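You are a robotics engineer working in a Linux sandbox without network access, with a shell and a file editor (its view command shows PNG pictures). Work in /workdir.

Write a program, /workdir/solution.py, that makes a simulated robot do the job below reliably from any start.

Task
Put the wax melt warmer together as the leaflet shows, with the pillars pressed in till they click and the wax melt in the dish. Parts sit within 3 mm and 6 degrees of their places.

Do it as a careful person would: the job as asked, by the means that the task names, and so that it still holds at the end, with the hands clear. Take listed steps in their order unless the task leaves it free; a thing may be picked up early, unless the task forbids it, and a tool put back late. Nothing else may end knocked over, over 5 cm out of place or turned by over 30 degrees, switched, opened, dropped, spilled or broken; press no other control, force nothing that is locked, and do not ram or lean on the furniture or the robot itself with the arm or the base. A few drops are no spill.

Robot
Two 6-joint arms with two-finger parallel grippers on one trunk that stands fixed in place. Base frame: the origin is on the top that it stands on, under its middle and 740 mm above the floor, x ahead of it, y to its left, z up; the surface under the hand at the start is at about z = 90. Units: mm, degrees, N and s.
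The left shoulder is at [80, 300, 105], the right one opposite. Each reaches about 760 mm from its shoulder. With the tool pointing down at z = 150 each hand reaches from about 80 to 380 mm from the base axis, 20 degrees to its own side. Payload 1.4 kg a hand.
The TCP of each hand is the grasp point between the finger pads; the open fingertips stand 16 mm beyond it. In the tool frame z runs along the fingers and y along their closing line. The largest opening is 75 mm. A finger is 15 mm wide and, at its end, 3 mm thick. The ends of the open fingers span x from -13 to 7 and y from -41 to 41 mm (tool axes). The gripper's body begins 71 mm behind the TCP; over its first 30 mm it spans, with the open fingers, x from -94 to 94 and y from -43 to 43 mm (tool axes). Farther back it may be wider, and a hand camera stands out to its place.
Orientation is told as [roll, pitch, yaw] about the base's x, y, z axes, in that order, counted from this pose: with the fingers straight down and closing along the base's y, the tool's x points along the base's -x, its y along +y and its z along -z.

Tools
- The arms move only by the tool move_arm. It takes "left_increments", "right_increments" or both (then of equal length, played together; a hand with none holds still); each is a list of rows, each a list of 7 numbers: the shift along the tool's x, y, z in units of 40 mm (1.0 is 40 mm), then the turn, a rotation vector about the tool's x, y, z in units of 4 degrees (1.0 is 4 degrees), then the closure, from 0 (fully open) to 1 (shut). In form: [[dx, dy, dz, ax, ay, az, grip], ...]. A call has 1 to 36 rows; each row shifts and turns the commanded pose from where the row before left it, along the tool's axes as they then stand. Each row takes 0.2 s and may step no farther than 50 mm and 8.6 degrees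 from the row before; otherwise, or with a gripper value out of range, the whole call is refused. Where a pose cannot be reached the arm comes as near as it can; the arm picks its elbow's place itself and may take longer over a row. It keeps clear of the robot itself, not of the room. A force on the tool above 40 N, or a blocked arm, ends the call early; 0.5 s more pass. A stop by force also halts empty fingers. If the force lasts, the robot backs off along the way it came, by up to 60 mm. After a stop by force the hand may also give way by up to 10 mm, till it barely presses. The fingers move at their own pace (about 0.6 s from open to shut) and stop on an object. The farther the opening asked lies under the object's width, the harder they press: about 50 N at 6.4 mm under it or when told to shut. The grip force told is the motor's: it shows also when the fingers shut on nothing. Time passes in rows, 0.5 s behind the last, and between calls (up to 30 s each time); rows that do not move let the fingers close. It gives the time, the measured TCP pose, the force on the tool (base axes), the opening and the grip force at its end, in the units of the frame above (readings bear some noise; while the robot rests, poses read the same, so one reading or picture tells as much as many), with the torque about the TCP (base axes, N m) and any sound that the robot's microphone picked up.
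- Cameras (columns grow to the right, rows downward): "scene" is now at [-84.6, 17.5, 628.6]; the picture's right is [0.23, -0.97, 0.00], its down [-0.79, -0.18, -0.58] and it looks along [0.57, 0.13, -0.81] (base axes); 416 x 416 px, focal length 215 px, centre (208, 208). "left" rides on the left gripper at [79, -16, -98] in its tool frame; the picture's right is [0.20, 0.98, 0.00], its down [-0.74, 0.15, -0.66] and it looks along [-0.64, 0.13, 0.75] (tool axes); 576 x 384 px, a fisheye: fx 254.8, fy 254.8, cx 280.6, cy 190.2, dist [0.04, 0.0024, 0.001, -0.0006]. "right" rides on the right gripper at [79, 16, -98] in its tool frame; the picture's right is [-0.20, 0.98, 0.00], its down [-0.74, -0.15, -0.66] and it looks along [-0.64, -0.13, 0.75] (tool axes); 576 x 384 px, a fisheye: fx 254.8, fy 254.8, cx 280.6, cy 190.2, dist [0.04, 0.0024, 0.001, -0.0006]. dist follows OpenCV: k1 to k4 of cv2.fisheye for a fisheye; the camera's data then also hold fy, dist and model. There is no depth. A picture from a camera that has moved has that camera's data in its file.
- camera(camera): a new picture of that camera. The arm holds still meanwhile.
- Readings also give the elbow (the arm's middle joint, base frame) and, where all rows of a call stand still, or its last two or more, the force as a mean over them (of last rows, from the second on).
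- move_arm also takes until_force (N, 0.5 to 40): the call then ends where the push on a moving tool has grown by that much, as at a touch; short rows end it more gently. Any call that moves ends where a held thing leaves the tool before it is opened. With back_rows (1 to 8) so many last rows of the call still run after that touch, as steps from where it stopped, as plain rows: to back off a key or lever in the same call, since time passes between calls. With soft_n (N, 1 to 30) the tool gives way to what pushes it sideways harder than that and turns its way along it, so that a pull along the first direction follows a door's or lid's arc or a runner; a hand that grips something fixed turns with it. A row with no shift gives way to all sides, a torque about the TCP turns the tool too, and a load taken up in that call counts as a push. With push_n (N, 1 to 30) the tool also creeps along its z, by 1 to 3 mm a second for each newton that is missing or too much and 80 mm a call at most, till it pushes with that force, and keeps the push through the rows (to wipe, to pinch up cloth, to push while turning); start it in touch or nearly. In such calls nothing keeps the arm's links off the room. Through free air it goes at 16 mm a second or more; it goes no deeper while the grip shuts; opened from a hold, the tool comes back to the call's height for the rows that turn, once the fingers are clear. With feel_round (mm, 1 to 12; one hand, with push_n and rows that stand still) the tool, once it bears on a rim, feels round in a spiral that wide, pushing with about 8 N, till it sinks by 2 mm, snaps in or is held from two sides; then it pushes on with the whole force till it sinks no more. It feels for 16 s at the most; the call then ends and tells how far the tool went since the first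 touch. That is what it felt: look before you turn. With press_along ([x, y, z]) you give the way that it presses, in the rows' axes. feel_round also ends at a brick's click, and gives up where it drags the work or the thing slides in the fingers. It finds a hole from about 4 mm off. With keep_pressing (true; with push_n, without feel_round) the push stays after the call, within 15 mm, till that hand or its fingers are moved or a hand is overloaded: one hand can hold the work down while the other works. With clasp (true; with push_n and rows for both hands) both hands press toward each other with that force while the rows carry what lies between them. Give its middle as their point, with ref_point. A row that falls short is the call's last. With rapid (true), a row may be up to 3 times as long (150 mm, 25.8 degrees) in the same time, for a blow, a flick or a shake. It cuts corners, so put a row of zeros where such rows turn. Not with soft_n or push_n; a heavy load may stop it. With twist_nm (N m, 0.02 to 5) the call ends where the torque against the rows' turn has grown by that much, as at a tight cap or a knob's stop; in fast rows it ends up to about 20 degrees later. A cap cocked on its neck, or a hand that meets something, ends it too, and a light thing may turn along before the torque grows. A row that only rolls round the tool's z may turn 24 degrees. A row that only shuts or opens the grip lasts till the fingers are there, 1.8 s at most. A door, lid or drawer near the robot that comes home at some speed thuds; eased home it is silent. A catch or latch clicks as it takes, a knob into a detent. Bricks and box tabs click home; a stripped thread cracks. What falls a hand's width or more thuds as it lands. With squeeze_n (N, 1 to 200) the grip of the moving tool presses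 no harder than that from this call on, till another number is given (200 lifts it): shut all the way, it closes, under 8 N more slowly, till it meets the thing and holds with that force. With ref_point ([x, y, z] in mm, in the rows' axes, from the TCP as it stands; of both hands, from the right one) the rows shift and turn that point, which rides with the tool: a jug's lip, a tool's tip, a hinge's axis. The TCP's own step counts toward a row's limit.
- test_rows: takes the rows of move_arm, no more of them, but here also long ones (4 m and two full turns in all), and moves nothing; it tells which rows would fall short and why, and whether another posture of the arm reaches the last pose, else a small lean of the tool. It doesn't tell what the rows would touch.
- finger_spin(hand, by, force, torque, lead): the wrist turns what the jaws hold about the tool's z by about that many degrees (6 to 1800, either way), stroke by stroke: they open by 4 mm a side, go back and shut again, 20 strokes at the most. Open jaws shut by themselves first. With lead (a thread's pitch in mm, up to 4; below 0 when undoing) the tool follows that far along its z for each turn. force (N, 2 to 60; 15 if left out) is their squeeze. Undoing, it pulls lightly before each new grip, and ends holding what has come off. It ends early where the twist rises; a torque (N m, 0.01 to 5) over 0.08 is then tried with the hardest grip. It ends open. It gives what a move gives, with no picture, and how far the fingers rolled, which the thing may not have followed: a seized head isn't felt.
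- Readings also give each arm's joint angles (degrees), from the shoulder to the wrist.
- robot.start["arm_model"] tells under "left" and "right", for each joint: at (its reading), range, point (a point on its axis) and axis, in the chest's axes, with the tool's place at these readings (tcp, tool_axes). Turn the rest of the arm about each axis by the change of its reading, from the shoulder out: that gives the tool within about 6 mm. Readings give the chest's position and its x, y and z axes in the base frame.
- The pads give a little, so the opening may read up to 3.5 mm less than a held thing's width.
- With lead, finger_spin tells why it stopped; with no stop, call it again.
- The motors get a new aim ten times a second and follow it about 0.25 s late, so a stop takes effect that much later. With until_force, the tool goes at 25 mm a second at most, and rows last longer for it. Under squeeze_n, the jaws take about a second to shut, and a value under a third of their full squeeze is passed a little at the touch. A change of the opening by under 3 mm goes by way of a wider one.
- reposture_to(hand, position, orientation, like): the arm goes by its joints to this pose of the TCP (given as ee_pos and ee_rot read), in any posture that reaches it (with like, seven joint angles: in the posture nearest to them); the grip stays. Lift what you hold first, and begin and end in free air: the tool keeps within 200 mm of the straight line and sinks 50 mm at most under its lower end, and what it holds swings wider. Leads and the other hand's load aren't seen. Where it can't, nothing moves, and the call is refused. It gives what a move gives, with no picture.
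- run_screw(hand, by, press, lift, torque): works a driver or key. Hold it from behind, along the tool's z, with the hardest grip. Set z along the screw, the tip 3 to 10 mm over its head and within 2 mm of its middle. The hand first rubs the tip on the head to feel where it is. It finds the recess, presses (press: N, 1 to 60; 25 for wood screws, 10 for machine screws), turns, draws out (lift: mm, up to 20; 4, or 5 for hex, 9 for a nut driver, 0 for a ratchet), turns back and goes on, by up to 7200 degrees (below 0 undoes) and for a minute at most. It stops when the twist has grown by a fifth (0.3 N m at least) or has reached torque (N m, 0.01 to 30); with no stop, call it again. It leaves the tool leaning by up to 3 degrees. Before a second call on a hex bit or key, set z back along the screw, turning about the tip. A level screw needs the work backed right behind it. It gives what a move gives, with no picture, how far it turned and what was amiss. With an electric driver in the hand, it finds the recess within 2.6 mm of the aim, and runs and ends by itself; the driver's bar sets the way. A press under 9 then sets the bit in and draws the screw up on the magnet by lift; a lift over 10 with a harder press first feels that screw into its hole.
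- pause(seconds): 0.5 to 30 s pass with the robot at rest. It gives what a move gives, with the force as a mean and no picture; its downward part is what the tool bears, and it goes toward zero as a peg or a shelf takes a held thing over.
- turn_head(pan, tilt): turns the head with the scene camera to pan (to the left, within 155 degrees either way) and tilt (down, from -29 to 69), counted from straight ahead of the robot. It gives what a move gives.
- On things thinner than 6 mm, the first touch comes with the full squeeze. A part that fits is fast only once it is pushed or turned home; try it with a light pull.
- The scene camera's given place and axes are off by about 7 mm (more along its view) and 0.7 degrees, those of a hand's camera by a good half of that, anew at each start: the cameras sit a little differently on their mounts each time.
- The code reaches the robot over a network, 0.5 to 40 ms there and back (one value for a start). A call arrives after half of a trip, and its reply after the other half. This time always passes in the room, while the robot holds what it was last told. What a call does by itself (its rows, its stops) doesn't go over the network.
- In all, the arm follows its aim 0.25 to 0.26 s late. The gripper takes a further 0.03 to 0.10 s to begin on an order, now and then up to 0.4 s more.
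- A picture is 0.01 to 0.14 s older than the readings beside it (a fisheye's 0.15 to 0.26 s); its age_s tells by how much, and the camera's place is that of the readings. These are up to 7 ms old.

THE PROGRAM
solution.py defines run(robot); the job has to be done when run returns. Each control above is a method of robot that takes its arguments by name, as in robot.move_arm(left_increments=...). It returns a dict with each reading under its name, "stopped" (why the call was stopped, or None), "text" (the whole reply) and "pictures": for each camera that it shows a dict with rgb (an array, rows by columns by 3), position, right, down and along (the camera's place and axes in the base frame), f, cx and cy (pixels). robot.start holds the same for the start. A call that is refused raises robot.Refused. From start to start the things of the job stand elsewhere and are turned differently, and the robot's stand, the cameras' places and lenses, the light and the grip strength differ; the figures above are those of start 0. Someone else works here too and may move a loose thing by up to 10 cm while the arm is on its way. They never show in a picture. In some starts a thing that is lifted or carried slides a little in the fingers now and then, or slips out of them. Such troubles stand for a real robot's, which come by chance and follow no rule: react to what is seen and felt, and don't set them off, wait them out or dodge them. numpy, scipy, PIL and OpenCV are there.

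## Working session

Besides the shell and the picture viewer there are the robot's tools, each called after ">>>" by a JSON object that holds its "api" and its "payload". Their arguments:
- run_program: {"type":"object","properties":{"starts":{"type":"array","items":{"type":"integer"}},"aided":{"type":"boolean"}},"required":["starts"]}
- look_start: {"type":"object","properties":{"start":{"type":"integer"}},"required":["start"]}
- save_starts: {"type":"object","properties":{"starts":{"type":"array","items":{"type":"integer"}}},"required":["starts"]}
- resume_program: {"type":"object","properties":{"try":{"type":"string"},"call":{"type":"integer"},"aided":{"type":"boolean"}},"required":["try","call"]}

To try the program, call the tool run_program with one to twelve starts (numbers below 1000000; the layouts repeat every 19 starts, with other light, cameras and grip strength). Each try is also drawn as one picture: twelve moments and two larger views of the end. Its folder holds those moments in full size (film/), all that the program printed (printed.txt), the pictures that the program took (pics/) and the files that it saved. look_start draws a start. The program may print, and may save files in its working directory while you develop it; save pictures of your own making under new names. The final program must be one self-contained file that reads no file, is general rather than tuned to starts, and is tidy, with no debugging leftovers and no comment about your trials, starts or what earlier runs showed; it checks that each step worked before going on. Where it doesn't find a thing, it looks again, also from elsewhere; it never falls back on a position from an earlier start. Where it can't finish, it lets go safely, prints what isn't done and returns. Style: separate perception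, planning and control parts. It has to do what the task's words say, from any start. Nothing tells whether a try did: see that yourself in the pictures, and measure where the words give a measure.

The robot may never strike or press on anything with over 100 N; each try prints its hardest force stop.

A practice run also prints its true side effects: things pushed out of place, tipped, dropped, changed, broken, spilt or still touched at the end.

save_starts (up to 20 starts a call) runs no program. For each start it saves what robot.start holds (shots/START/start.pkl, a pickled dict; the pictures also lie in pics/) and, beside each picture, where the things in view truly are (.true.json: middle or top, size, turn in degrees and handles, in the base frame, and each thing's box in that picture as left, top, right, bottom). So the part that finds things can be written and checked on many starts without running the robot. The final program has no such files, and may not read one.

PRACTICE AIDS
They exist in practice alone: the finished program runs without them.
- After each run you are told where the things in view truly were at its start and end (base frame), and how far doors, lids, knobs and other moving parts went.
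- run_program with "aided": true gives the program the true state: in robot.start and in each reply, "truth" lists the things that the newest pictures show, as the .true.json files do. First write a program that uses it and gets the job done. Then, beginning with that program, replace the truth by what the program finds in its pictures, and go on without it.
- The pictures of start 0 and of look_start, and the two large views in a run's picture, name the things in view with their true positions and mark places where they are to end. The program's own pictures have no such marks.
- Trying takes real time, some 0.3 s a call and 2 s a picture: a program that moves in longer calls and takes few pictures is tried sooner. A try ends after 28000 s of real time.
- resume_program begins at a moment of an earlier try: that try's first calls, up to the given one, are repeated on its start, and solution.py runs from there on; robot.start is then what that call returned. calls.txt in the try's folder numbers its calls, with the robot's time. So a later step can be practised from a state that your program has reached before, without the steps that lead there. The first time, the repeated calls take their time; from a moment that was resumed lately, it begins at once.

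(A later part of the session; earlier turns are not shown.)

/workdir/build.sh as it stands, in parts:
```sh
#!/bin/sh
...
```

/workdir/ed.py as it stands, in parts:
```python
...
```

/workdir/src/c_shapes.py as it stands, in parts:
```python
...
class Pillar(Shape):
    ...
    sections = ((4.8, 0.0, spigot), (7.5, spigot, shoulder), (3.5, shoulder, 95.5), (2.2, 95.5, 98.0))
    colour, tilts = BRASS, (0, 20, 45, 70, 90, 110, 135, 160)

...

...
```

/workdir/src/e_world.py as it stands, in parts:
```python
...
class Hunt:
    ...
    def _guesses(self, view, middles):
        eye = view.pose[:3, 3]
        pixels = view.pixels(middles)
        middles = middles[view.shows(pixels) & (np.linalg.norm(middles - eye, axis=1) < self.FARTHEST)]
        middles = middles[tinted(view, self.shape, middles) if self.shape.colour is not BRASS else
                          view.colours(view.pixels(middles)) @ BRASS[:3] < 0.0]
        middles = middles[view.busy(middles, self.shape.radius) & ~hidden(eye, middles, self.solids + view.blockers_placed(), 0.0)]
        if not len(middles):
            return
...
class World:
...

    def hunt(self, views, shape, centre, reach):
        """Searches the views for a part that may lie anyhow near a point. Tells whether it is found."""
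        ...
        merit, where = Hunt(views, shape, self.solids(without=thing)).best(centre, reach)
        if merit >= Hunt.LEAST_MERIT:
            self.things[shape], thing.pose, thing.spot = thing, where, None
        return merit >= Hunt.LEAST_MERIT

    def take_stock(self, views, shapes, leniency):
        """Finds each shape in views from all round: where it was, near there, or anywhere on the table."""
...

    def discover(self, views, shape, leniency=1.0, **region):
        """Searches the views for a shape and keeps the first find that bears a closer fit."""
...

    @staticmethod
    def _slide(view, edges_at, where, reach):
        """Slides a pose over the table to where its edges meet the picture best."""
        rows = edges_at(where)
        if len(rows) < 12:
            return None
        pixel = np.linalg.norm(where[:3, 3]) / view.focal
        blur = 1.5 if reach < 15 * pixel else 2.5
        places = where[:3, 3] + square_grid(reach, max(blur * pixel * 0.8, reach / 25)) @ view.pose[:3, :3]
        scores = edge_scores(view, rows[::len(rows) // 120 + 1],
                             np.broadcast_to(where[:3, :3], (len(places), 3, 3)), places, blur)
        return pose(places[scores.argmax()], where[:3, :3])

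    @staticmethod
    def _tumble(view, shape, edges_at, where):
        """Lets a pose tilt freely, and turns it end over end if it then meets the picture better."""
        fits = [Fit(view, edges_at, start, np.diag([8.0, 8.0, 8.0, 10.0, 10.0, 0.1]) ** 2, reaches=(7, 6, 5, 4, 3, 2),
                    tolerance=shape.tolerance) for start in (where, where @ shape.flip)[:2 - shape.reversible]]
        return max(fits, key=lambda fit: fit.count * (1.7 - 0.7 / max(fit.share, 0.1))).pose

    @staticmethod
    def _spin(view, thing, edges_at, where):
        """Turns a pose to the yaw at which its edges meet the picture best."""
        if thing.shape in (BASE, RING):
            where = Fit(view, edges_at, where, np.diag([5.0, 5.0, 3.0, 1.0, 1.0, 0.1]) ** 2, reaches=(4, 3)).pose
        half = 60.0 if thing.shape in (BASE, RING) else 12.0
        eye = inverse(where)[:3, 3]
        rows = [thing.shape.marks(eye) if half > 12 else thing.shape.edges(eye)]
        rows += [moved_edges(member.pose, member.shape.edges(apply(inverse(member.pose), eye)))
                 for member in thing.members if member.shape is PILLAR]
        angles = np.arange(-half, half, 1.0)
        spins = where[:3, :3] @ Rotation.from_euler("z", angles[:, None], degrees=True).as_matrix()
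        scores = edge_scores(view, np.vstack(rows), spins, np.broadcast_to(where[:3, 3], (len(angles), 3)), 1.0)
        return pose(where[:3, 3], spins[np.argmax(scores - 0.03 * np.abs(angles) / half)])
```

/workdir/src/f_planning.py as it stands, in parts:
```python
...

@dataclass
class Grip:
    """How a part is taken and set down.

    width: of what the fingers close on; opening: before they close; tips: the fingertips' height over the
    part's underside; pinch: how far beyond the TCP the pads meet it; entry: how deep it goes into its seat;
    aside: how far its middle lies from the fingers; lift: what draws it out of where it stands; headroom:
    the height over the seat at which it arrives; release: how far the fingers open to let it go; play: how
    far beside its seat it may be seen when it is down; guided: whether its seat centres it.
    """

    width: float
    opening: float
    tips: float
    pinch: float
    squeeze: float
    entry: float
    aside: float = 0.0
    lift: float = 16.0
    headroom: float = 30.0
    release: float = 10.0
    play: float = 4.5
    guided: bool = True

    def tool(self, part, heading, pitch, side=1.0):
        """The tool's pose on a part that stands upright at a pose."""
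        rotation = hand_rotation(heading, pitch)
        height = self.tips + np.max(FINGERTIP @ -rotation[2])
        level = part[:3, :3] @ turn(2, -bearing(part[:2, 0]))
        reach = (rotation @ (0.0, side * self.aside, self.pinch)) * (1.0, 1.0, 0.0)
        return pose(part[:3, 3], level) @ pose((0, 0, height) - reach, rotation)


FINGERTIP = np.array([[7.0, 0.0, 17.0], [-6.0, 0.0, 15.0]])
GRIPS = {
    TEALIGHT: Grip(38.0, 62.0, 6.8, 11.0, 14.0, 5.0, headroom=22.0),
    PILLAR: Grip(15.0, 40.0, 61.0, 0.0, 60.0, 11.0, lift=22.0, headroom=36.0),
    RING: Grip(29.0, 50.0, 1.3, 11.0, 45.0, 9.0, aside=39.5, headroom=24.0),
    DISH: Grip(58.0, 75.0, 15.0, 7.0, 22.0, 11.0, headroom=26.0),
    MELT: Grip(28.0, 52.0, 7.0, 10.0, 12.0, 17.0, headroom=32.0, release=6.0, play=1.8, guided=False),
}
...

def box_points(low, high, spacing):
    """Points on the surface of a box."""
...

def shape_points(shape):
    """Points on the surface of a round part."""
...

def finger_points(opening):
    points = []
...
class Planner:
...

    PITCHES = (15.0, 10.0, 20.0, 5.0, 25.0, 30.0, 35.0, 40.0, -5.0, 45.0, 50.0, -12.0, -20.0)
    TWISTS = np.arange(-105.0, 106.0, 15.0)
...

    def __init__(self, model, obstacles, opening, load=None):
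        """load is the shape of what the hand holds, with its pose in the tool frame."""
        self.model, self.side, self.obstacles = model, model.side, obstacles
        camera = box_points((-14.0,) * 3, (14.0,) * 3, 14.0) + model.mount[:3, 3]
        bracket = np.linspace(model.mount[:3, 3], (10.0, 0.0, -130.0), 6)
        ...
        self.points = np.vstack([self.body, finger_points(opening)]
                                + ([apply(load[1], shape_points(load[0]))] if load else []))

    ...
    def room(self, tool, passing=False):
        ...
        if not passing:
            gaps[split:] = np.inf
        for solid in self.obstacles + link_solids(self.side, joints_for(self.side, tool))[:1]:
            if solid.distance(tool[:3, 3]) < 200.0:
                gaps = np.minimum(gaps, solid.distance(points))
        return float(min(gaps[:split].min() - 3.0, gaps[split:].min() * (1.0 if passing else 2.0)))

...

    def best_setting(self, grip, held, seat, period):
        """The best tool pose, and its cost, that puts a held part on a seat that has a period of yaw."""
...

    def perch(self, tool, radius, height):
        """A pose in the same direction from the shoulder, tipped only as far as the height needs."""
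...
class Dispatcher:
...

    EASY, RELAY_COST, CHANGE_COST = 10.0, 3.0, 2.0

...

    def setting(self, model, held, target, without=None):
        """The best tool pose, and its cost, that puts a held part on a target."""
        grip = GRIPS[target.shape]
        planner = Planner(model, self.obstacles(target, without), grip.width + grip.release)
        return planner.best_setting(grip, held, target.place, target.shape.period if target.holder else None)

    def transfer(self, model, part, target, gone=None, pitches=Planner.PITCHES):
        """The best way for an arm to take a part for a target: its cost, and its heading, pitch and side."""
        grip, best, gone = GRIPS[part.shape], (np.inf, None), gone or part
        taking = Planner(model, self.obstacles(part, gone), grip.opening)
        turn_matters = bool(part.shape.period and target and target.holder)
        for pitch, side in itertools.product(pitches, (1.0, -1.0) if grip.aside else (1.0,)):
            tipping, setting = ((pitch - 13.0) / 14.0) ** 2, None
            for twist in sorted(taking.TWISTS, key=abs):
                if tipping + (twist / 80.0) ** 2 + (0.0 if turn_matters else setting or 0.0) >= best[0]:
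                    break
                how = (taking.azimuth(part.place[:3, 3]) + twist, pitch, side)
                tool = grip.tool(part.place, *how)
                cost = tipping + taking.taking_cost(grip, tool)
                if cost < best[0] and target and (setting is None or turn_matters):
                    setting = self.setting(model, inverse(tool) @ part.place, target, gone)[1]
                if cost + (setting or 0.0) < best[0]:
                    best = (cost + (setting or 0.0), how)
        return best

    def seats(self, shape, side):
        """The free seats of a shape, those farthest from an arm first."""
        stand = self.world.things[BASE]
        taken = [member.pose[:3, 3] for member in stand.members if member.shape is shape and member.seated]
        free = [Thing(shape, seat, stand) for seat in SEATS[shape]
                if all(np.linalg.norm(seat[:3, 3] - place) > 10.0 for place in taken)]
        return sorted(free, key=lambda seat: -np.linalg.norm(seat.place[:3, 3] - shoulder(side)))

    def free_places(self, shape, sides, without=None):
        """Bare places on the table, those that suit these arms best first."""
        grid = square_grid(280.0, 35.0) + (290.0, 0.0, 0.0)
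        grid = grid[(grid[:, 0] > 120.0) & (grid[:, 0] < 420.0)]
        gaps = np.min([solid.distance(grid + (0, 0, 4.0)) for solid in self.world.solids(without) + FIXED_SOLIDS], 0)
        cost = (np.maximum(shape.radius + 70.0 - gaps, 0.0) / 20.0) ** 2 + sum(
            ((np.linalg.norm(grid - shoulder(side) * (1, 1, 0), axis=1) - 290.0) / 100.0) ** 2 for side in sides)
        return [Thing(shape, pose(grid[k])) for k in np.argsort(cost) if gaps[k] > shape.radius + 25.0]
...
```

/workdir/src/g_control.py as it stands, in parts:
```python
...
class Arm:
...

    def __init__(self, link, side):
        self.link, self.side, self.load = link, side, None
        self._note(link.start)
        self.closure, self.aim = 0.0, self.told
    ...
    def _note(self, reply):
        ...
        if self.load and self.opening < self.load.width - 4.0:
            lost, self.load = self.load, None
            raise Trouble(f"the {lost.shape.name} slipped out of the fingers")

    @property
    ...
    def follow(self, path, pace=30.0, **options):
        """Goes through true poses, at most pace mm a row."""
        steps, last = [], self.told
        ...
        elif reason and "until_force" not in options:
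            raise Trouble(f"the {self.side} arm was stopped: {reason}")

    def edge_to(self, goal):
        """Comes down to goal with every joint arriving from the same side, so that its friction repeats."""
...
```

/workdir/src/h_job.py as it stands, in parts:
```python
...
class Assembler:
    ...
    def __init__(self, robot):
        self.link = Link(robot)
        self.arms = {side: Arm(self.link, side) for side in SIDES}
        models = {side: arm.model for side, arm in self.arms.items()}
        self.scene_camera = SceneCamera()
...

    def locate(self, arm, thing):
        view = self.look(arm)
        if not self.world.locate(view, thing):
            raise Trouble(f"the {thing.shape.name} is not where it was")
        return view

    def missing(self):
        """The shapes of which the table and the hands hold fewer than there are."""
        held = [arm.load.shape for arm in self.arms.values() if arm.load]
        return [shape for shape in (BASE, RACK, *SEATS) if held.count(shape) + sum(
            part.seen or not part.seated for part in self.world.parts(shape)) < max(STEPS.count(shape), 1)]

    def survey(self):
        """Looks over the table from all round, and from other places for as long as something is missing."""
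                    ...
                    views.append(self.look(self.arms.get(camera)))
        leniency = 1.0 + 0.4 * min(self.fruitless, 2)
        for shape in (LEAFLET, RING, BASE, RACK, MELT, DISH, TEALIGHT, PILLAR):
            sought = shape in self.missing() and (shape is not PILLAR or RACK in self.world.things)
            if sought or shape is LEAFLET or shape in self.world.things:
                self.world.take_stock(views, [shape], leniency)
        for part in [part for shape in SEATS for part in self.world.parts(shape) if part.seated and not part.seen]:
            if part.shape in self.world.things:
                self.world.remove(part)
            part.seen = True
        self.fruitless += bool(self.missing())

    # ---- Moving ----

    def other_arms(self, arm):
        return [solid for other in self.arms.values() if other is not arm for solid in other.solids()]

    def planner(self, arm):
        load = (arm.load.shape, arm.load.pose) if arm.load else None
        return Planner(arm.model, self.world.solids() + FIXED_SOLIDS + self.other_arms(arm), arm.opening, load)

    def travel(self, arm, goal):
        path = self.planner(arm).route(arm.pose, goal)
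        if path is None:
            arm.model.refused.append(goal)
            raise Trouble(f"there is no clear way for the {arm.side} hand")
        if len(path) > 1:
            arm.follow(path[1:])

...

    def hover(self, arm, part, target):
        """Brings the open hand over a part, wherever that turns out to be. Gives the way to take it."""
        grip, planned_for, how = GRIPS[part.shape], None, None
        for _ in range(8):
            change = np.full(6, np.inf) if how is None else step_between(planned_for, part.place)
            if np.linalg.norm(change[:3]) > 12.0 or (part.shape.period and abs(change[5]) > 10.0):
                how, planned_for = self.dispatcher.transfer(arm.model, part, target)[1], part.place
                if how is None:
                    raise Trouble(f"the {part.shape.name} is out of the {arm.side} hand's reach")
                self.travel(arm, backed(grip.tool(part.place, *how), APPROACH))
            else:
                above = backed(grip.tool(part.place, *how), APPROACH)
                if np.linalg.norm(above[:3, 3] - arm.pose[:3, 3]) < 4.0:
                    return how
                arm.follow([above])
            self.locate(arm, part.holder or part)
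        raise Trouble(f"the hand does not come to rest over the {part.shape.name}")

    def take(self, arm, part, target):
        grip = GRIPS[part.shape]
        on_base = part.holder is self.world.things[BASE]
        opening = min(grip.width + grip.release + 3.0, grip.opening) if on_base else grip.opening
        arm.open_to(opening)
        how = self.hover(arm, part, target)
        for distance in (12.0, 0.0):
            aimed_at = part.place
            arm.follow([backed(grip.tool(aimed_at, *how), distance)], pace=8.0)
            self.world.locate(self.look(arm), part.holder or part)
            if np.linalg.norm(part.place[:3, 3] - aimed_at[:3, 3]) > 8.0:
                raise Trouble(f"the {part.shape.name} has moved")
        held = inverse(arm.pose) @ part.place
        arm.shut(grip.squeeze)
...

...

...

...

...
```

```bash
cd /workdir && cat > /tmp/e5.py <<'EOF'
exec(open('/workdir/ed.py').read())
f='src/e_world.py'
sub(f,'''        pixels = view.pixels(middles)
        middles = middles[view.shows(pixels) & (np.linalg.norm(middles - eye, axis=1) < self.FARTHEST)]
        middles = middles[tinted(view, self.shape, middles) if self.shape.colour is not BRASS else
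                          view.colours(view.pixels(middles)) @ BRASS[:3] < 0.0]
        middles = middles[view.busy(middles, self.shape.radius) & ~hidden(eye, middles, self.solids + view.blockers_placed(), 0.0)]
''','''        middles = middles[view.shows(view.pixels(middles)) & (np.linalg.norm(middles - eye, axis=1) < self.FARTHEST)]
        middles = middles[tinted(view, self.shape, middles) & view.busy(middles, self.shape.radius + 5.0)]
        middles = middles[~hidden(eye, middles, self.solids + view.blockers_placed(), 0.0)]
''')
sub('src/c_shapes.py','    colour, tilts = BRASS, (0,','    colour, tint, tilts = BRASS, BRASS, (0,')
f='src/f_planning.py'
between(f,'@dataclass','def box_points','''@dataclass
class Grip:
    """How a part is taken and set down.

    width: of what the fingers close on; opening: before they close; tips: the fingertips' height over the
    part's underside; waist: the height at which it is taken if it lies; pinch: how far beyond the TCP the
    pads meet it; entry: how deep it goes into its seat; aside: how far its middle lies from the fingers;
    lift: what draws it out of where it stands; headroom: the height over the seat at which it arrives;
    release: how far the fingers open to let it go; play: how far beside its seat it may be seen when it
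    is down; guided: whether its seat centres it; steepest: the most pitch at which it fits into its seat.
    """

    shape: Shape
    width: float
    opening: float
    tips: float
    waist: float
    pinch: float
    squeeze: float
    entry: float
    aside: float = 0.0
    lift: float = 16.0
    headroom: float = 30.0
    release: float = 10.0
    play: float = 4.5
    guided: bool = True
    steepest: float = 52.0

    def opening_for(self, part):
        """The fingers open less for a part that may lie close to others."""
        cramped = part.tumbled or (part.holder and part.holder.shape is BASE)
        return min(self.width + self.release + 3.0, self.opening) if cramped else self.opening

    def crosswise(self, part):
        return is_lying(part) and not self.aside

    def tool(self, part, heading, pitch, side=0.0):
        """The tool's pose on a part: as near to a heading and a pitch as lets it close square to the axis.

        side picks the side of a ring, or shifts the fingers along a pillar that lies.
        """
        if self.crosswise(part):
            rotation = hand_rotation(heading - wrap(heading - bearing(part[:3, 2]), 180.0), pitch)
            pinch = (np.max(FINGERTIP @ -rotation[2]) - min(self.shape.radius - 2.0, 10.0)) / -rotation[2, 2]
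            return pose(apply(part, (0.0, 0.0, self.waist + 15.0 * side)) - pinch * rotation[:, 2], rotation)
        tips = self.tips
        if tilt_of(part) > 90.0:
            part = part @ self.shape.flip
            tips = tips if self.shape.reversible else max(self.shape.height - self.waist - 6.0, 3.0)
        rotation = hand_rotation(heading, pitch)
        local = part[:3, :3].T @ squaring(rotation[:, 1], part[:3, 2]) @ rotation
        reach = (local @ (0.0, side * self.aside, self.pinch)) * (1.0, 1.0, 0.0)
        return part @ pose((0.0, 0.0, tips + np.max(FINGERTIP @ -local[2])) - reach, local)

    def held(self, tool, part):
        """The part's pose in the tool frame once the fingers have shut and so centred it."""
        held = inverse(tool) @ part
        if self.shape.reversible and held[2, 2] > 0.0:
            held = held @ self.shape.flip
        if not self.aside:
            held = pose(rotation=squaring(held[:3, 2], np.array([0.0, 1.0, 0.0]))) @ held
            held[1, 3] = 0.0
        return held

    def seating_cost(self, held):
        """What speaks against setting a part into its seat the way it is held."""
        tool = inverse(held)
        pitch = 180.0 - tilt_of(tool)
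        if pitch > self.steepest or apply(tool, FINGERTIP)[:, 2].min() < 0.5 * self.tips - 2.0:
            return np.inf
        return (max(pitch - 50.0, 0.0) / 5.0) ** 2


FINGERTIP = np.array([[7.0, 0.0, 17.0], [-6.0, 0.0, 15.0]])
GRIPS = {grip.shape: grip for grip in (
    Grip(TEALIGHT, 38.0, 62.0, 6.8, 8.0, 11.0, 14.0, 5.0, headroom=22.0),
    Grip(PILLAR, 15.0, 40.0, 61.0, 58.0, 0.0, 60.0, 11.0, lift=22.0, headroom=36.0, steepest=68.0),
    Grip(RING, 29.0, 50.0, 1.3, 4.5, 11.0, 45.0, 9.0, aside=39.5, headroom=24.0),
    Grip(DISH, 58.0, 75.0, 15.0, 21.0, 7.0, 22.0, 11.0, headroom=26.0),
    Grip(MELT, 28.0, 52.0, 7.0, 9.5, 10.0, 12.0, 17.0, headroom=32.0, release=6.0, play=1.8, guided=False))}
APPROACH = 45.0


''')
between(f,'def shape_points(shape):','def finger_points','')
sub(f,'45.0, 50.0, -12.0, -20.0)','45.0, 50.0, -12.0, -20.0, -27.0, -33.0)')
sub(f,'''    def __init__(self, model, obstacles, opening, load=None):
        """load is the shape of what the hand holds, with its pose in the tool frame."""
        self.model, self.side, self.obstacles = model, model.side, obstacles
''','''    def __init__(self, model, obstacles, opening, load=None, give=0.0):
        """load is the shape of what the hand holds and its pose there. The fingers may come nearer by give."""
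        self.model, self.side, self.obstacles, self.give = model, model.side, obstacles, give
''')
sub(f,'apply(load[1], shape_points(load[0]))','apply(load[1], load[0].points())')
sub(f,'''            gaps[split:] = np.inf
''','''            gaps[split:] = np.where(gaps[split:] < -0.5, -self.give, np.inf)
''')
sub(f,'gaps[split:].min() * (1.0 if passing else 2.0)','(gaps[split:].min() + self.give) * (1.0 if passing else 2.0)')
between(f,'''    def best_setting(''','''    def perch(''','''    def _twists(self, held, place):
        """The turns about the axis of an upright place that let the hand face about away from the shoulder."""
        closing = (place @ inverse(held))[:3, 1]
        return self.azimuth(place[:3, 3]) - bearing(np.cross(closing, (0, 0, 1))) + self.TWISTS

    def _best(self, grip, tools, extra):
        costs = [cost + self.posture_cost([tool, raised(tool, grip.headroom), backed(raised(tool, 12.0), 30.0)])
                 for tool, cost in zip(tools, extra)]
        return tools[int(np.argmin(costs))], min(costs)

    def best_seating(self, grip, held, seat):
        """The best tool pose, and its cost, that puts a held part on its seat."""
        cost, period = grip.seating_cost(held), grip.shape.period
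        if not np.isfinite(cost):
            return None, cost
        turns = np.arange(0.0, 360.0, period) if period else self._twists(held, seat)
        return self._best(grip, [seat @ upright(0, 0, 0, angle) @ inverse(held) for angle in turns], [cost] * len(turns))

    def best_laying(self, grip, held, stop):
        """The best tool pose, and its cost, that lays a held part on the table. It may be let go leaning."""
        shape, lying = grip.shape, is_lying(stop)
        turns = 90.0 - bearing(inverse(held)[:3, 1]) + np.array([0.0, 180.0]) if lying else self._twists(held, stop)
        topples = abs(90.0 * lying - np.degrees(np.arctan2(2 * shape.radius, shape.height)))
        middle, tools, costs = pose(apply(held, shape.middle)), [], []
        for angle in turns:
            level = stop @ upright(0, 0, 0, angle) @ inverse(held)
            pitch = np.degrees(np.arctan2(-level[2, 0], -level[2, 2]))
            for lean in np.arange(0.0, min(0.55 * topples, 33.0, max(abs(pitch) - 20.0, 1.0)), 6.0):
                tool = level @ middle @ pose(rotation=turn(1, -lean * np.sign(pitch))) @ inverse(middle)
                tools.append(raised(tool, -shape.lowest(tool @ held)))
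                costs.append((lean / 15.0) ** 2 + (4.0 if topples < 15.0 else 0.0))
        return self._best(grip, tools, costs)

''')
between(f,'''    def setting(self, model''',None,'''    def setting(self, model, held, target, without=None):
        """The best tool pose, and its cost, that puts a held part on a target."""
        grip = GRIPS[target.shape]
        planner = Planner(model, self.obstacles(target, without), grip.width + grip.release)
        return (planner.best_seating if target.holder else planner.best_laying)(grip, held, target.place)

    def transfer(self, model, part, target, gone=None):
        """The best way for an arm to take a part for a target: its cost, and its heading, pitch and side."""
        grip, place, best, gone = GRIPS[part.shape], part.place, (np.inf, None), gone or part
        taking = Planner(model, self.obstacles(part, gone), grip.opening_for(part), give=2.5 * part.tumbled)
        azimuth, crosswise = taking.azimuth(place[:3, 3]), grip.crosswise(place)
        twists = wrap(bearing(place[:3, 2]) - azimuth + np.array([0.0, 180.0])) if crosswise else taking.TWISTS
        sides = (1.0, -1.0) if grip.aside else (0.0, -1.0, 1.0) if crosswise and part.shape is PILLAR else (0.0,)
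        turn_matters = part.tumbled or bool(part.shape.period and target and target.holder)
        for side, pitch in itertools.product(sides, Planner.PITCHES):
            tipping, setting = (pitch / 30.0) ** 2 + abs(side) if crosswise else ((pitch - 13.0) / 14.0) ** 2, None
            for twist in sorted(twists, key=abs):
                if tipping + (twist / 80.0) ** 2 + (0.0 if turn_matters else setting or 0.0) >= best[0]:
                    break
                how = (azimuth + twist, pitch, side)
                tool = grip.tool(place, *how)
                cost = tipping + taking.taking_cost(grip, tool)
                if cost < best[0] and target and (setting is None or turn_matters):
                    setting = self.setting(model, grip.held(tool, place), target, gone)[1]
                if cost + (setting or 0.0) < best[0]:
                    best = (cost + (setting or 0.0), how)
        return best

    def seats(self, shape, side):
        """The free seats of a shape, those farthest from an arm first."""
        stand = self.world.things[BASE]
        taken = [member.pose[:3, 3] for member in stand.members if member.shape is shape and member.seated]
        free = [Thing(shape, seat, stand) for seat in SEATS[shape]
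                if all(np.linalg.norm(seat[:3, 3] - place) > 10.0 for place in taken)]
        return sorted(free, key=lambda seat: -np.linalg.norm(seat.place[:3, 3] - shoulder(side)))

    def stops(self, shape, sides, count, lying, without=None):
        """Bare places on the table that suit these arms best: to stand on and, if asked, to lie on."""
        grid, size = square_grid(280.0, 35.0) + (290.0, 0.0, 0.0), max(shape.radius, lying * shape.height / 2)
        grid = grid[(grid[:, 0] > 120.0) & (grid[:, 0] < 420.0)]
        gaps = np.min([solid.distance(grid + (0, 0, 4.0)) for solid in self.world.solids(without) + FIXED_SOLIDS], 0)
        cost = (np.maximum(size + 70.0 - gaps, 0.0) / 20.0) ** 2 + sum(
            ((np.linalg.norm(grid - shoulder(side) * (1, 1, 0), axis=1) - 290.0) / 100.0) ** 2 for side in sides)
        places = [grid[k] for k in np.argsort(cost) if gaps[k] > size + 25.0][:count]
        stops = [Thing(shape, pose(place), tumbled=lying) for place in places]
        for place, twist in itertools.product(places * lying, (55.0, -55.0, 0.0, 90.0, -90.0)):
            rotation = turn(2, bearing(place - shoulder(sides[-1])) + twist) @ turn(1, 90.0)
            stops.append(Thing(shape, shape.at_rest(pose(place, rotation) @ pose(-shape.middle)), tumbled=True))
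        return stops

    def to_seat(self, model, part, gone=None):
        """The cost at which an arm gets a part into a seat in one move, and that seat."""
        best = (np.inf, None)
        for rank, seat in enumerate(self.seats(part.shape, model.side)):
            cost = self.transfer(model, part, seat, gone)[0] + 3.0 * rank
            best = (cost, seat) if cost < best[0] else best
            if best[0] < self.EASY:
                break
        return best

    def onward(self, model, stop, gone):
        """The cost at which an arm gets a part from a stop into a seat. A flat part must stand up on the way."""
        if stop.shape is PILLAR or not is_lying(stop.pose):
            return self.to_seat(model, stop, gone)[0]
        standing = Thing(stop.shape, pose(stop.middle * (1, 1, 0)))
        return self.RELAY_COST + self.transfer(model, stop, standing, gone)[0] + self.onward(model, standing, gone)

    def next_move(self, shape, working):
        """The side, part and target of the next move: to the part's seat or, if that is too hard, part way."""
        def first_part(side):
            parts = [part for part in self.world.parts(shape) if not part.seated]
            return min(parts, key=lambda part: (part.holder is self.world.things.get(RACK),
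                                                np.linalg.norm(part.place[:3, 3] - shoulder(side))))

        moves = []
        for side, model in self.models.items():
            cost, seat = self.to_seat(model, first_part(side))
            moves.append((cost + self.CHANGE_COST * (side != working), side, first_part(side), seat))
        best = min(moves, key=lambda move: move[0])
        for first, second in itertools.product(self.models, self.models) if best[0] > self.EASY else ():
            part = first_part(first)
            taking = self.RELAY_COST + self.transfer(self.models[first], part, None)[0]
            for stop in self.stops(shape, (first, second), 4, tilt_of(part.place) > 45.0, part) if taking < best[0] else ():
                cost = self.RELAY_COST + self.transfer(self.models[first], part, stop)[0]
                if cost + self.LEAST_COST < best[0]:
                    cost += self.onward(self.models[second], stop, part)
                    best = min(best, (cost, first, part, stop), key=lambda move: move[0])
        return best[1:] if np.isfinite(best[0]) else None

    def target_for_load(self, side, load, to_seat):
        """A seat, or else a place on the table, that an arm can reach with what it holds."""
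        seats = self.seats(load.shape, side) if to_seat else []
        for target in seats + self.stops(load.shape, (side,), 12, True):
            if np.isfinite(self.setting(self.models[side], load.pose, target)[1]):
                return target
        return None
''')
sub(f,'EASY, RELAY_COST, CHANGE_COST = 10.0, 3.0, 2.0','LEAST_COST, EASY, RELAY_COST, CHANGE_COST = 2.0, 10.0, 3.0, 2.0')
EOF
python3 /tmp/e5.py; cat t23.py
```

```text
import sys,time;sys.path.insert(0,'dev')
from core import *;from data import *
def world_of(i):
    L,T=survey(i)
    models={s:ArmModel(s,inverse(told(e['r'],s))@View(e['pic']).told_pose) for e in L[:2] for s in [e['cam']]}
    models={s:models[s] for s in SIDES}
    W=World(models.values())
    for S in (LEAFLET,RING,BASE,RACK,MELT,DISH,TEALIGHT):
        t=[t for t in T if t['name']==(S.name if S is not LEAFLET else 'warmer leaflet')]
        if not t: continue
        P=upright(*t[0]['centre'][:2],0,t[0]['yaw'])
        if S is LEAFLET:P=P@pose((150,-66,0))
        W.things[S]=Thing(S,P)
    W.things[RACK].members=[Thing(PILLAR,p,W.things[RACK]) for p in RACK.slots]
    return W,models
def simulate(W,M):
    D=Dispatcher(W,M);o='';working='left';steps=list(STEPS)
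    home=lambda s:pose(shoulder(s)+190*direction(10*SIDES[s])+(0,0,80),hand_rotation(10*SIDES[s],11))
    at={s:home(s) for s in M}
    for k in range(16):
        if not steps: break
        S=steps[0];mv=D.next_move(S,working)
        if mv is None: o+=f' | {S.name[-4:]} NONE';steps.pop(0);continue
        s,part,t=mv
        if s!=working: at[working]=home(working)
        working=s;c,g=D.transfer(M[s],part,t);grip=GRIPS[S];tool=grip.tool(part.place,*g);held=inverse(tool)@part.place
        r1=Planner(M[s],W.solids()+FIXED_SOLIDS,grip.opening).route(at[s],backed(tool,APPROACH))
        W.remove(part);st=D.setting(M[s],held,t)[0]
        r2=Planner(M[s],W.solids()+FIXED_SOLIDS,grip.width,(S,held)).route(raised(tool,grip.lift),raised(st,grip.headroom))
        at[s]=backed(raised(st,grip.lift),25)
        o+=f" | {S.name[-4:]} {s[0]}{c:.0f} p{g[1]:.0f}"+('' if t.holder else f' RELAY{t.pose[:2,3]}')+(' NOWAY1' if r1 is None else '')+(' NOWAY2' if r2 is None else '')
        t.seated=bool(t.holder);W.add(t)
        if t.holder: steps.pop(0)
    return o
if __name__=='__main__':
  for i in map(int,sys.argv[1:]):
    W,M=world_of(i);t0=time.time()
    print(i,simulate(W,M),f'{time.time()-t0:.0f}s',flush=True)
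```

```bash
cd /workdir && cat > /tmp/e6.py <<'EOF'
exec(open('/workdir/ed.py').read())
sub('src/f_planning.py','turn(1, -lean * np.sign(pitch))','turn(1, lean * np.sign(pitch))')
f='src/g_control.py'
sub(f,'''    def __init__(self, link, side):
        self.link, self.side, self.load = link, side, None
''','''    def __init__(self, link, side, losses):
        """In losses it notes, by shape, where a part has slipped out of its fingers."""
        self.link, self.side, self.losses, self.load = link, side, losses, None
''')
sub(f,'''            lost, self.load = self.load, None
''','''            lost, self.load = self.load, None
            self.losses[lost.shape] = apply(self.pose @ lost.pose, lost.shape.middle)
''')
f='src/h_job.py'
sub(f,'''        self.link = Link(robot)
        self.arms = {side: Arm(self.link, side) for side in SIDES}
''','''        self.link, self.losses = Link(robot), {}
        self.arms = {side: Arm(self.link, side, self.losses) for side in SIDES}
''')
between(f,'''    def locate(self, arm, thing):''','''    def missing(''','''    def locate(self, arm, thing):
        view = self.look(arm)
        if not self.world.locate(view, thing):
            if thing.shape in SEATS:
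                self.lose(thing)
            raise Trouble(f"the {thing.shape.name} is not where it was")
        return view

    def lose(self, part):
        self.losses[part.shape] = part.middle
        self.world.remove(part)

''')
between(f,'''        leniency = 1.0 + 0.4''','''    # ---- Moving ----''','''        leniency = 1.0 + 0.4 * min(self.fruitless, 2)
        for shape in (LEAFLET, RING, BASE, RACK, MELT, DISH, TEALIGHT):
            thing = self.world.things.get(shape)
            if not thing.tumbled if thing else shape is LEAFLET or (shape in self.missing() and shape not in self.losses):
                self.world.take_stock(views, shape, leniency)
        for part in [part for shape in SEATS for part in self.world.parts(shape) if part.seated and not part.seen]:
            part.seen = True
        for shape in self.missing():
            if shape in self.losses and shape not in self.world.things:
                self.hunt(shape, [view for view in views if view.joints is not None], leniency)
        self.fruitless += bool(self.missing())

    def hunt(self, shape, views, leniency):
        """Looks for a lost part from near where it was last, and then over the whole table."""
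        point = self.losses[shape] * (1.0, 1.0, 0.0)
        arm = min(self.arms.values(), key=lambda arm: np.linalg.norm(point - shoulder(arm.side)))
        for twist in np.array([-55.0, 0.0, 55.0]) + (0.0, 25.0, -25.0)[self.fruitless % 3]:
            with suppress(Trouble):
                tool = self.planner(arm).viewpoint(point, twist)
                if tool is not None:
                    self.travel(arm, tool)
                    views.append(self.look(arm))
                    self.world.sight_landmarks(views[-1])
        if self.world.hunt(views, shape, point, 200.0, leniency) or self.world.hunt(views, shape, point, 700.0, leniency):
            del self.losses[shape]

''')
between(f,'''    def hover(self, arm, part, target):''','''    # ---- Setting ----''','''    def hover(self, arm, part, target):
        """Brings the open hand over a part, wherever that turns out to be. Gives the way to take it."""
        grip, planned_for, how = GRIPS[part.shape], None, None
        for _ in range(8):
            place = part.place
            change = how and step_between(planned_for, place if part.shape.period else spun_like(place, planned_for))
            if not how or np.linalg.norm(change[:3]) > 12.0 or np.linalg.norm(change[3:]) > (10.0, 4.0)[part.tumbled]:
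                how, planned_for = self.dispatcher.transfer(arm.model, part, target)[1], place
                if how is None:
                    raise Trouble(f"the {part.shape.name} is out of the {arm.side} hand's reach")
                self.travel(arm, backed(grip.tool(place, *how), APPROACH))
            else:
                above = backed(grip.tool(place, *how), APPROACH)
                if np.linalg.norm(above[:3, 3] - arm.pose[:3, 3]) < 4.0:
                    return how
                arm.follow([above])
            self.locate(arm, part.holder or part)
        raise Trouble(f"the hand does not come to rest over the {part.shape.name}")

    def take(self, arm, part, target):
        grip = GRIPS[part.shape]
        opening = grip.opening_for(part)
        arm.open_to(opening)
        how = self.hover(arm, part, target)
        for distance in (12.0, 0.0):
            aimed_at = part.place
            tool = backed(grip.tool(aimed_at, *how), distance)
            if arm.follow([tool], pace=8.0, **({"until_force": 20.0} if part.tumbled else {})):
                arm.model.refused.append(grip.tool(aimed_at, *how))
                raise Trouble(f"something is in the way of the fingers at the {part.shape.name}")
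            self.world.locate(self.look(arm), part.holder or part)
            if np.linalg.norm(part.place[:3, 3] - aimed_at[:3, 3]) > 8.0:
                raise Trouble(f"the {part.shape.name} has moved")
        held = grip.held(arm.pose, part.place)
        arm.shut(grip.squeeze)
        if abs(arm.opening - grip.width) > 4.5:
            arm.open_to(opening)
            self.lose(part)
            raise Trouble(f"the fingers missed the {part.shape.name}")
        arm.load = Load(part.shape, held, arm.opening)
        self.world.remove(part)
        arm.lift(grip.lift)
        self.look(arm)

''')
between(f,'''    @staticmethod
    def over(''','''    def check(self''','''    @staticmethod
    def over(arm, seat, height):
        """The tool's pose that holds the load at a height over its seat."""
        return raised(seat.place, height) @ inverse(arm.load.pose)

    def offset(self, arm, seat):
        """Looks how far the load lies from its seat: sideways, and above it."""
        self.locate(arm, seat.holder)
        step = step_between(seat.place, arm.pose @ arm.load.pose)
        twist = np.radians(abs(step[5])) * HOLE_CIRCLE if seat.shape.period else 0.0
        return max(np.hypot(step[0], step[1]), twist), step[2]

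    def bring(self, arm, target):
        """Carries the load to well above its target. Gives the tool's pose that would set it there."""
        tool, cost = self.dispatcher.setting(arm.model, arm.load.pose, target)
        if not np.isfinite(cost):
            raise Trouble(f"the place of the {target.shape.name} is out of the {arm.side} hand's reach")
        target.pose = target.pose @ inverse(target.place) @ spun_like(target.place, tool @ arm.load.pose)
        self.travel(arm, raised(tool, GRIPS[target.shape].headroom))
        return tool

    def line_up(self, arm, seat):
        """Brings the load to rest just over its seat."""
        grip = GRIPS[seat.shape]
        for _ in range(5):
            self.bring(arm, seat)
            aside = self.offset(arm, seat)[0]
            for height in (grip.entry + 3.5, 3.5)[:2 - grip.guided]:
                for _ in range(4):
                    if aside > 12.0:
                        break
                    arm.edge_to(self.over(arm, seat, height))
                    aside = self.offset(arm, seat)[0]
                    if aside < 0.9:
                        break
            if aside < 2.5:
                return
        raise Trouble(f"the {seat.shape.name} does not come to rest over its place")

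    def set_home(self, arm, seat):
        """Lowers the load, and presses a pillar till it clicks. Tells whether it is down."""
        grip, clicks, to_click = GRIPS[seat.shape], self.link.clicks, seat.shape is PILLAR
        for force in (11.0, 18.0, 25.0, 34.0) if to_click else (11.0, 18.0):
            arm.lower(self.over(arm, seat, -force / 3.0 if force > 20.0 else -2.0), force)
            arm.settle()
            if to_click and self.link.clicks > clicks:
                return True
            aside, above = self.offset(arm, seat)
            if aside > 2 * grip.play + 4.0 or above > grip.entry - 1.0 or (above < 2.2 and not to_click):
                break
        return (to_click and self.link.clicks > clicks) or (above < 2.8 and aside < grip.play)

    def let_go(self, arm, target):
        grip = GRIPS[target.shape]
        self.world.add(target)
        arm.open_to(min(arm.opening + grip.release, FULL_OPENING))
        arm.follow([raised(arm.pose, grip.lift), backed(raised(arm.pose, grip.lift), 25.0)], pace=10.0)

    def put(self, arm, seat):
        arm.load.tries += 1
        for _ in range(3):
            self.line_up(arm, seat)
            if self.set_home(arm, seat):
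                break
            arm.lift(GRIPS[seat.shape].headroom - (arm.pose @ arm.load.pose)[2, 3] + seat.place[2, 3])
        else:
            raise Trouble(f"the {seat.shape.name} does not go into its place")
        seat.seated = True
        self.let_go(arm, seat)
        self.check(arm, seat)

    def lay_down(self, arm, stop):
        """Sets the load on the table, to be taken again from there."""
        self.bring(arm, stop)
        self.look(arm)
        arm.lower(raised(self.bring(arm, stop), -3.0), 11.0)
        self.let_go(arm, stop)
        self.locate(arm, stop)

''')
sub(f,'''            self.take(arm, part, target)
        self.put(arm, target)
''','''            self.take(arm, part, target)
        (self.put if target.holder else self.lay_down)(arm, target)
''')
sub(f,'''                if target:
                    self.put(arm, target)
''','''                if target:
                    self.lay_down(arm, target)
''')
f='src/g_control.py'
sub(f,'''        """Goes through true poses, at most pace mm a row."""''','''        """Goes through true poses, at most pace mm a row. Tells whether a force that was asked for stopped it."""''')
sub(f,'''            raise Trouble(f"the {self.side} arm was stopped: {reason}")
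''','''            raise Trouble(f"the {self.side} arm was stopped: {reason}")
        return reason not in (None, "out of reach")
''')
f='src/e_world.py'
between(f,'''    def take_stock(''','''    def discover(''','''    def sight_landmarks(self, view):
        """Learns from the things at rest in a view where its camera is."""
        for thing in self.things.values():
            if thing.spot and not thing.tumbled and thing.shape is not LEAFLET and view.shows(view.pixels(thing.middle)):
                self.sight(view, thing)
                thing.pose = thing.spot.pose

    def take_stock(self, views, shape, leniency):
        """Finds a shape in views from all round: where it was, near there, or anywhere on the table."""
        views = [view for view in views if shape is not LEAFLET or view.joints is None]
        thing, found = self.things.get(shape), False
        if thing:
            nearest = sorted(views, key=lambda view: np.linalg.norm(view.pose[:3, 3] - thing.pose[:3, 3]))
            found = (sum(self.sight(view, thing) is not None for view in nearest) >= min(len(views) - 1, 2)
                     or self.discover(views, shape, 2.0, centre=thing.pose[:3, 3], reach=150.0, slack=shape.slack))
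        if not found:
            self.discover(views, shape, leniency, slack=shape.slack)
        for thing in self.things.values():
            thing.pose = thing.spot.pose if thing.spot else thing.pose

''')
sub(f,'''    def hunt(self, views, shape, centre, reach):''','''    def hunt(self, views, shape, centre, reach, leniency=1.0):''')
sub(f,'''        if merit >= Hunt.LEAST_MERIT:
            self.things[shape], thing.pose, thing.spot = thing, where, None
        return merit >= Hunt.LEAST_MERIT
''','''        if merit * leniency < Hunt.LEAST_MERIT:
            return False
        self.things[shape], thing.pose, thing.spot = thing, where, None
        return True
''')
f='src/f_planning.py'
sub(f,'''    def perch(self''','''    def viewpoint(self, point, twist):
        """A pose from which the hand's camera looks at a point from near by, past the fingers, or None."""
        sight = turn(1, -20.0)[:, 2]
        for distance, less, pitch in itertools.product((230.0, 290.0, 350.0), (1.0, 0.5), (0, 10, -10, 20, -20, 30, 40)):
            rotation = hand_rotation(self.azimuth(point) + less * twist, pitch)
            tool = pose(point - rotation @ (self.model.mount[:3, 3] + distance * sight), rotation)
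            if self.reaches(tool, 2.0) and not self.model.balks_at(tool) and self.room(tool, True) > 15.0:
                return tool
        return None

    def perch(self''')
EOF
python3 /tmp/e6.py; ./build.sh; grep -n "seen" src/h_job.py
```

```text
2354 solution.py
66:            part.seen or not part.seated for part in self.world.parts(shape)) < max(STEPS.count(shape), 1)]
85:        for part in [part for shape in SEATS for part in self.world.parts(shape) if part.seated and not part.seen]:
86:            part.seen = True
295:        part.seen = True
```

```bash
cd /workdir; ls; wc -l src/*.py solution.py; cat build.sh; cat ed.py
```

```text
build.sh
dev
ed.py
geo.py
lay.py
lg.py
lp.py
mont.py
old
pics
rp.py
runs
shots
show.py
solution.py
src
st.py
start0
sv.py
t1.py
t10.py
t11.py
t12.py
t13.py
t14.py
t15.py
t16.py
t17.py
t18.py
t19.py
t2.py
t20.py
t21.py
t22.py
t23.py
t24.py
t25.py
t3.py
t4.py
t5.py
t6.py
t7.py
t8.py
t9.py
v
   276 src/a_geometry.py
   289 src/b_vision.py
   227 src/c_shapes.py
   162 src/d_calibration.py
   418 src/e_world.py
   399 src/f_planning.py
   124 src/g_control.py
   373 src/h_job.py
  2354 solution.py
  4622 total
#!/bin/sh
cd /workdir
if [ "$1" = final ]; then cat src/*.py > solution.py; else cat src/*.py dev/trace.py > solution.py; fi
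python3 -c "import ast;ast.parse(open('solution.py').read())" && wc -l solution.py
def sub(f,a,b):
    f='/workdir/'+f;s=open(f).read()
    assert s.count(a)==1,(f,a,s.count(a))
    open(f,'w').write(s.replace(a,b))
def between(f,a,b,new):
    f='/workdir/'+f;s=open(f).read()
    assert s.count(a)==1,(f,a,s.count(a))
    i=s.index(a);j=s.index(b,i) if b else len(s)
    open(f,'w').write(s[:i]+new+s[j:])
```

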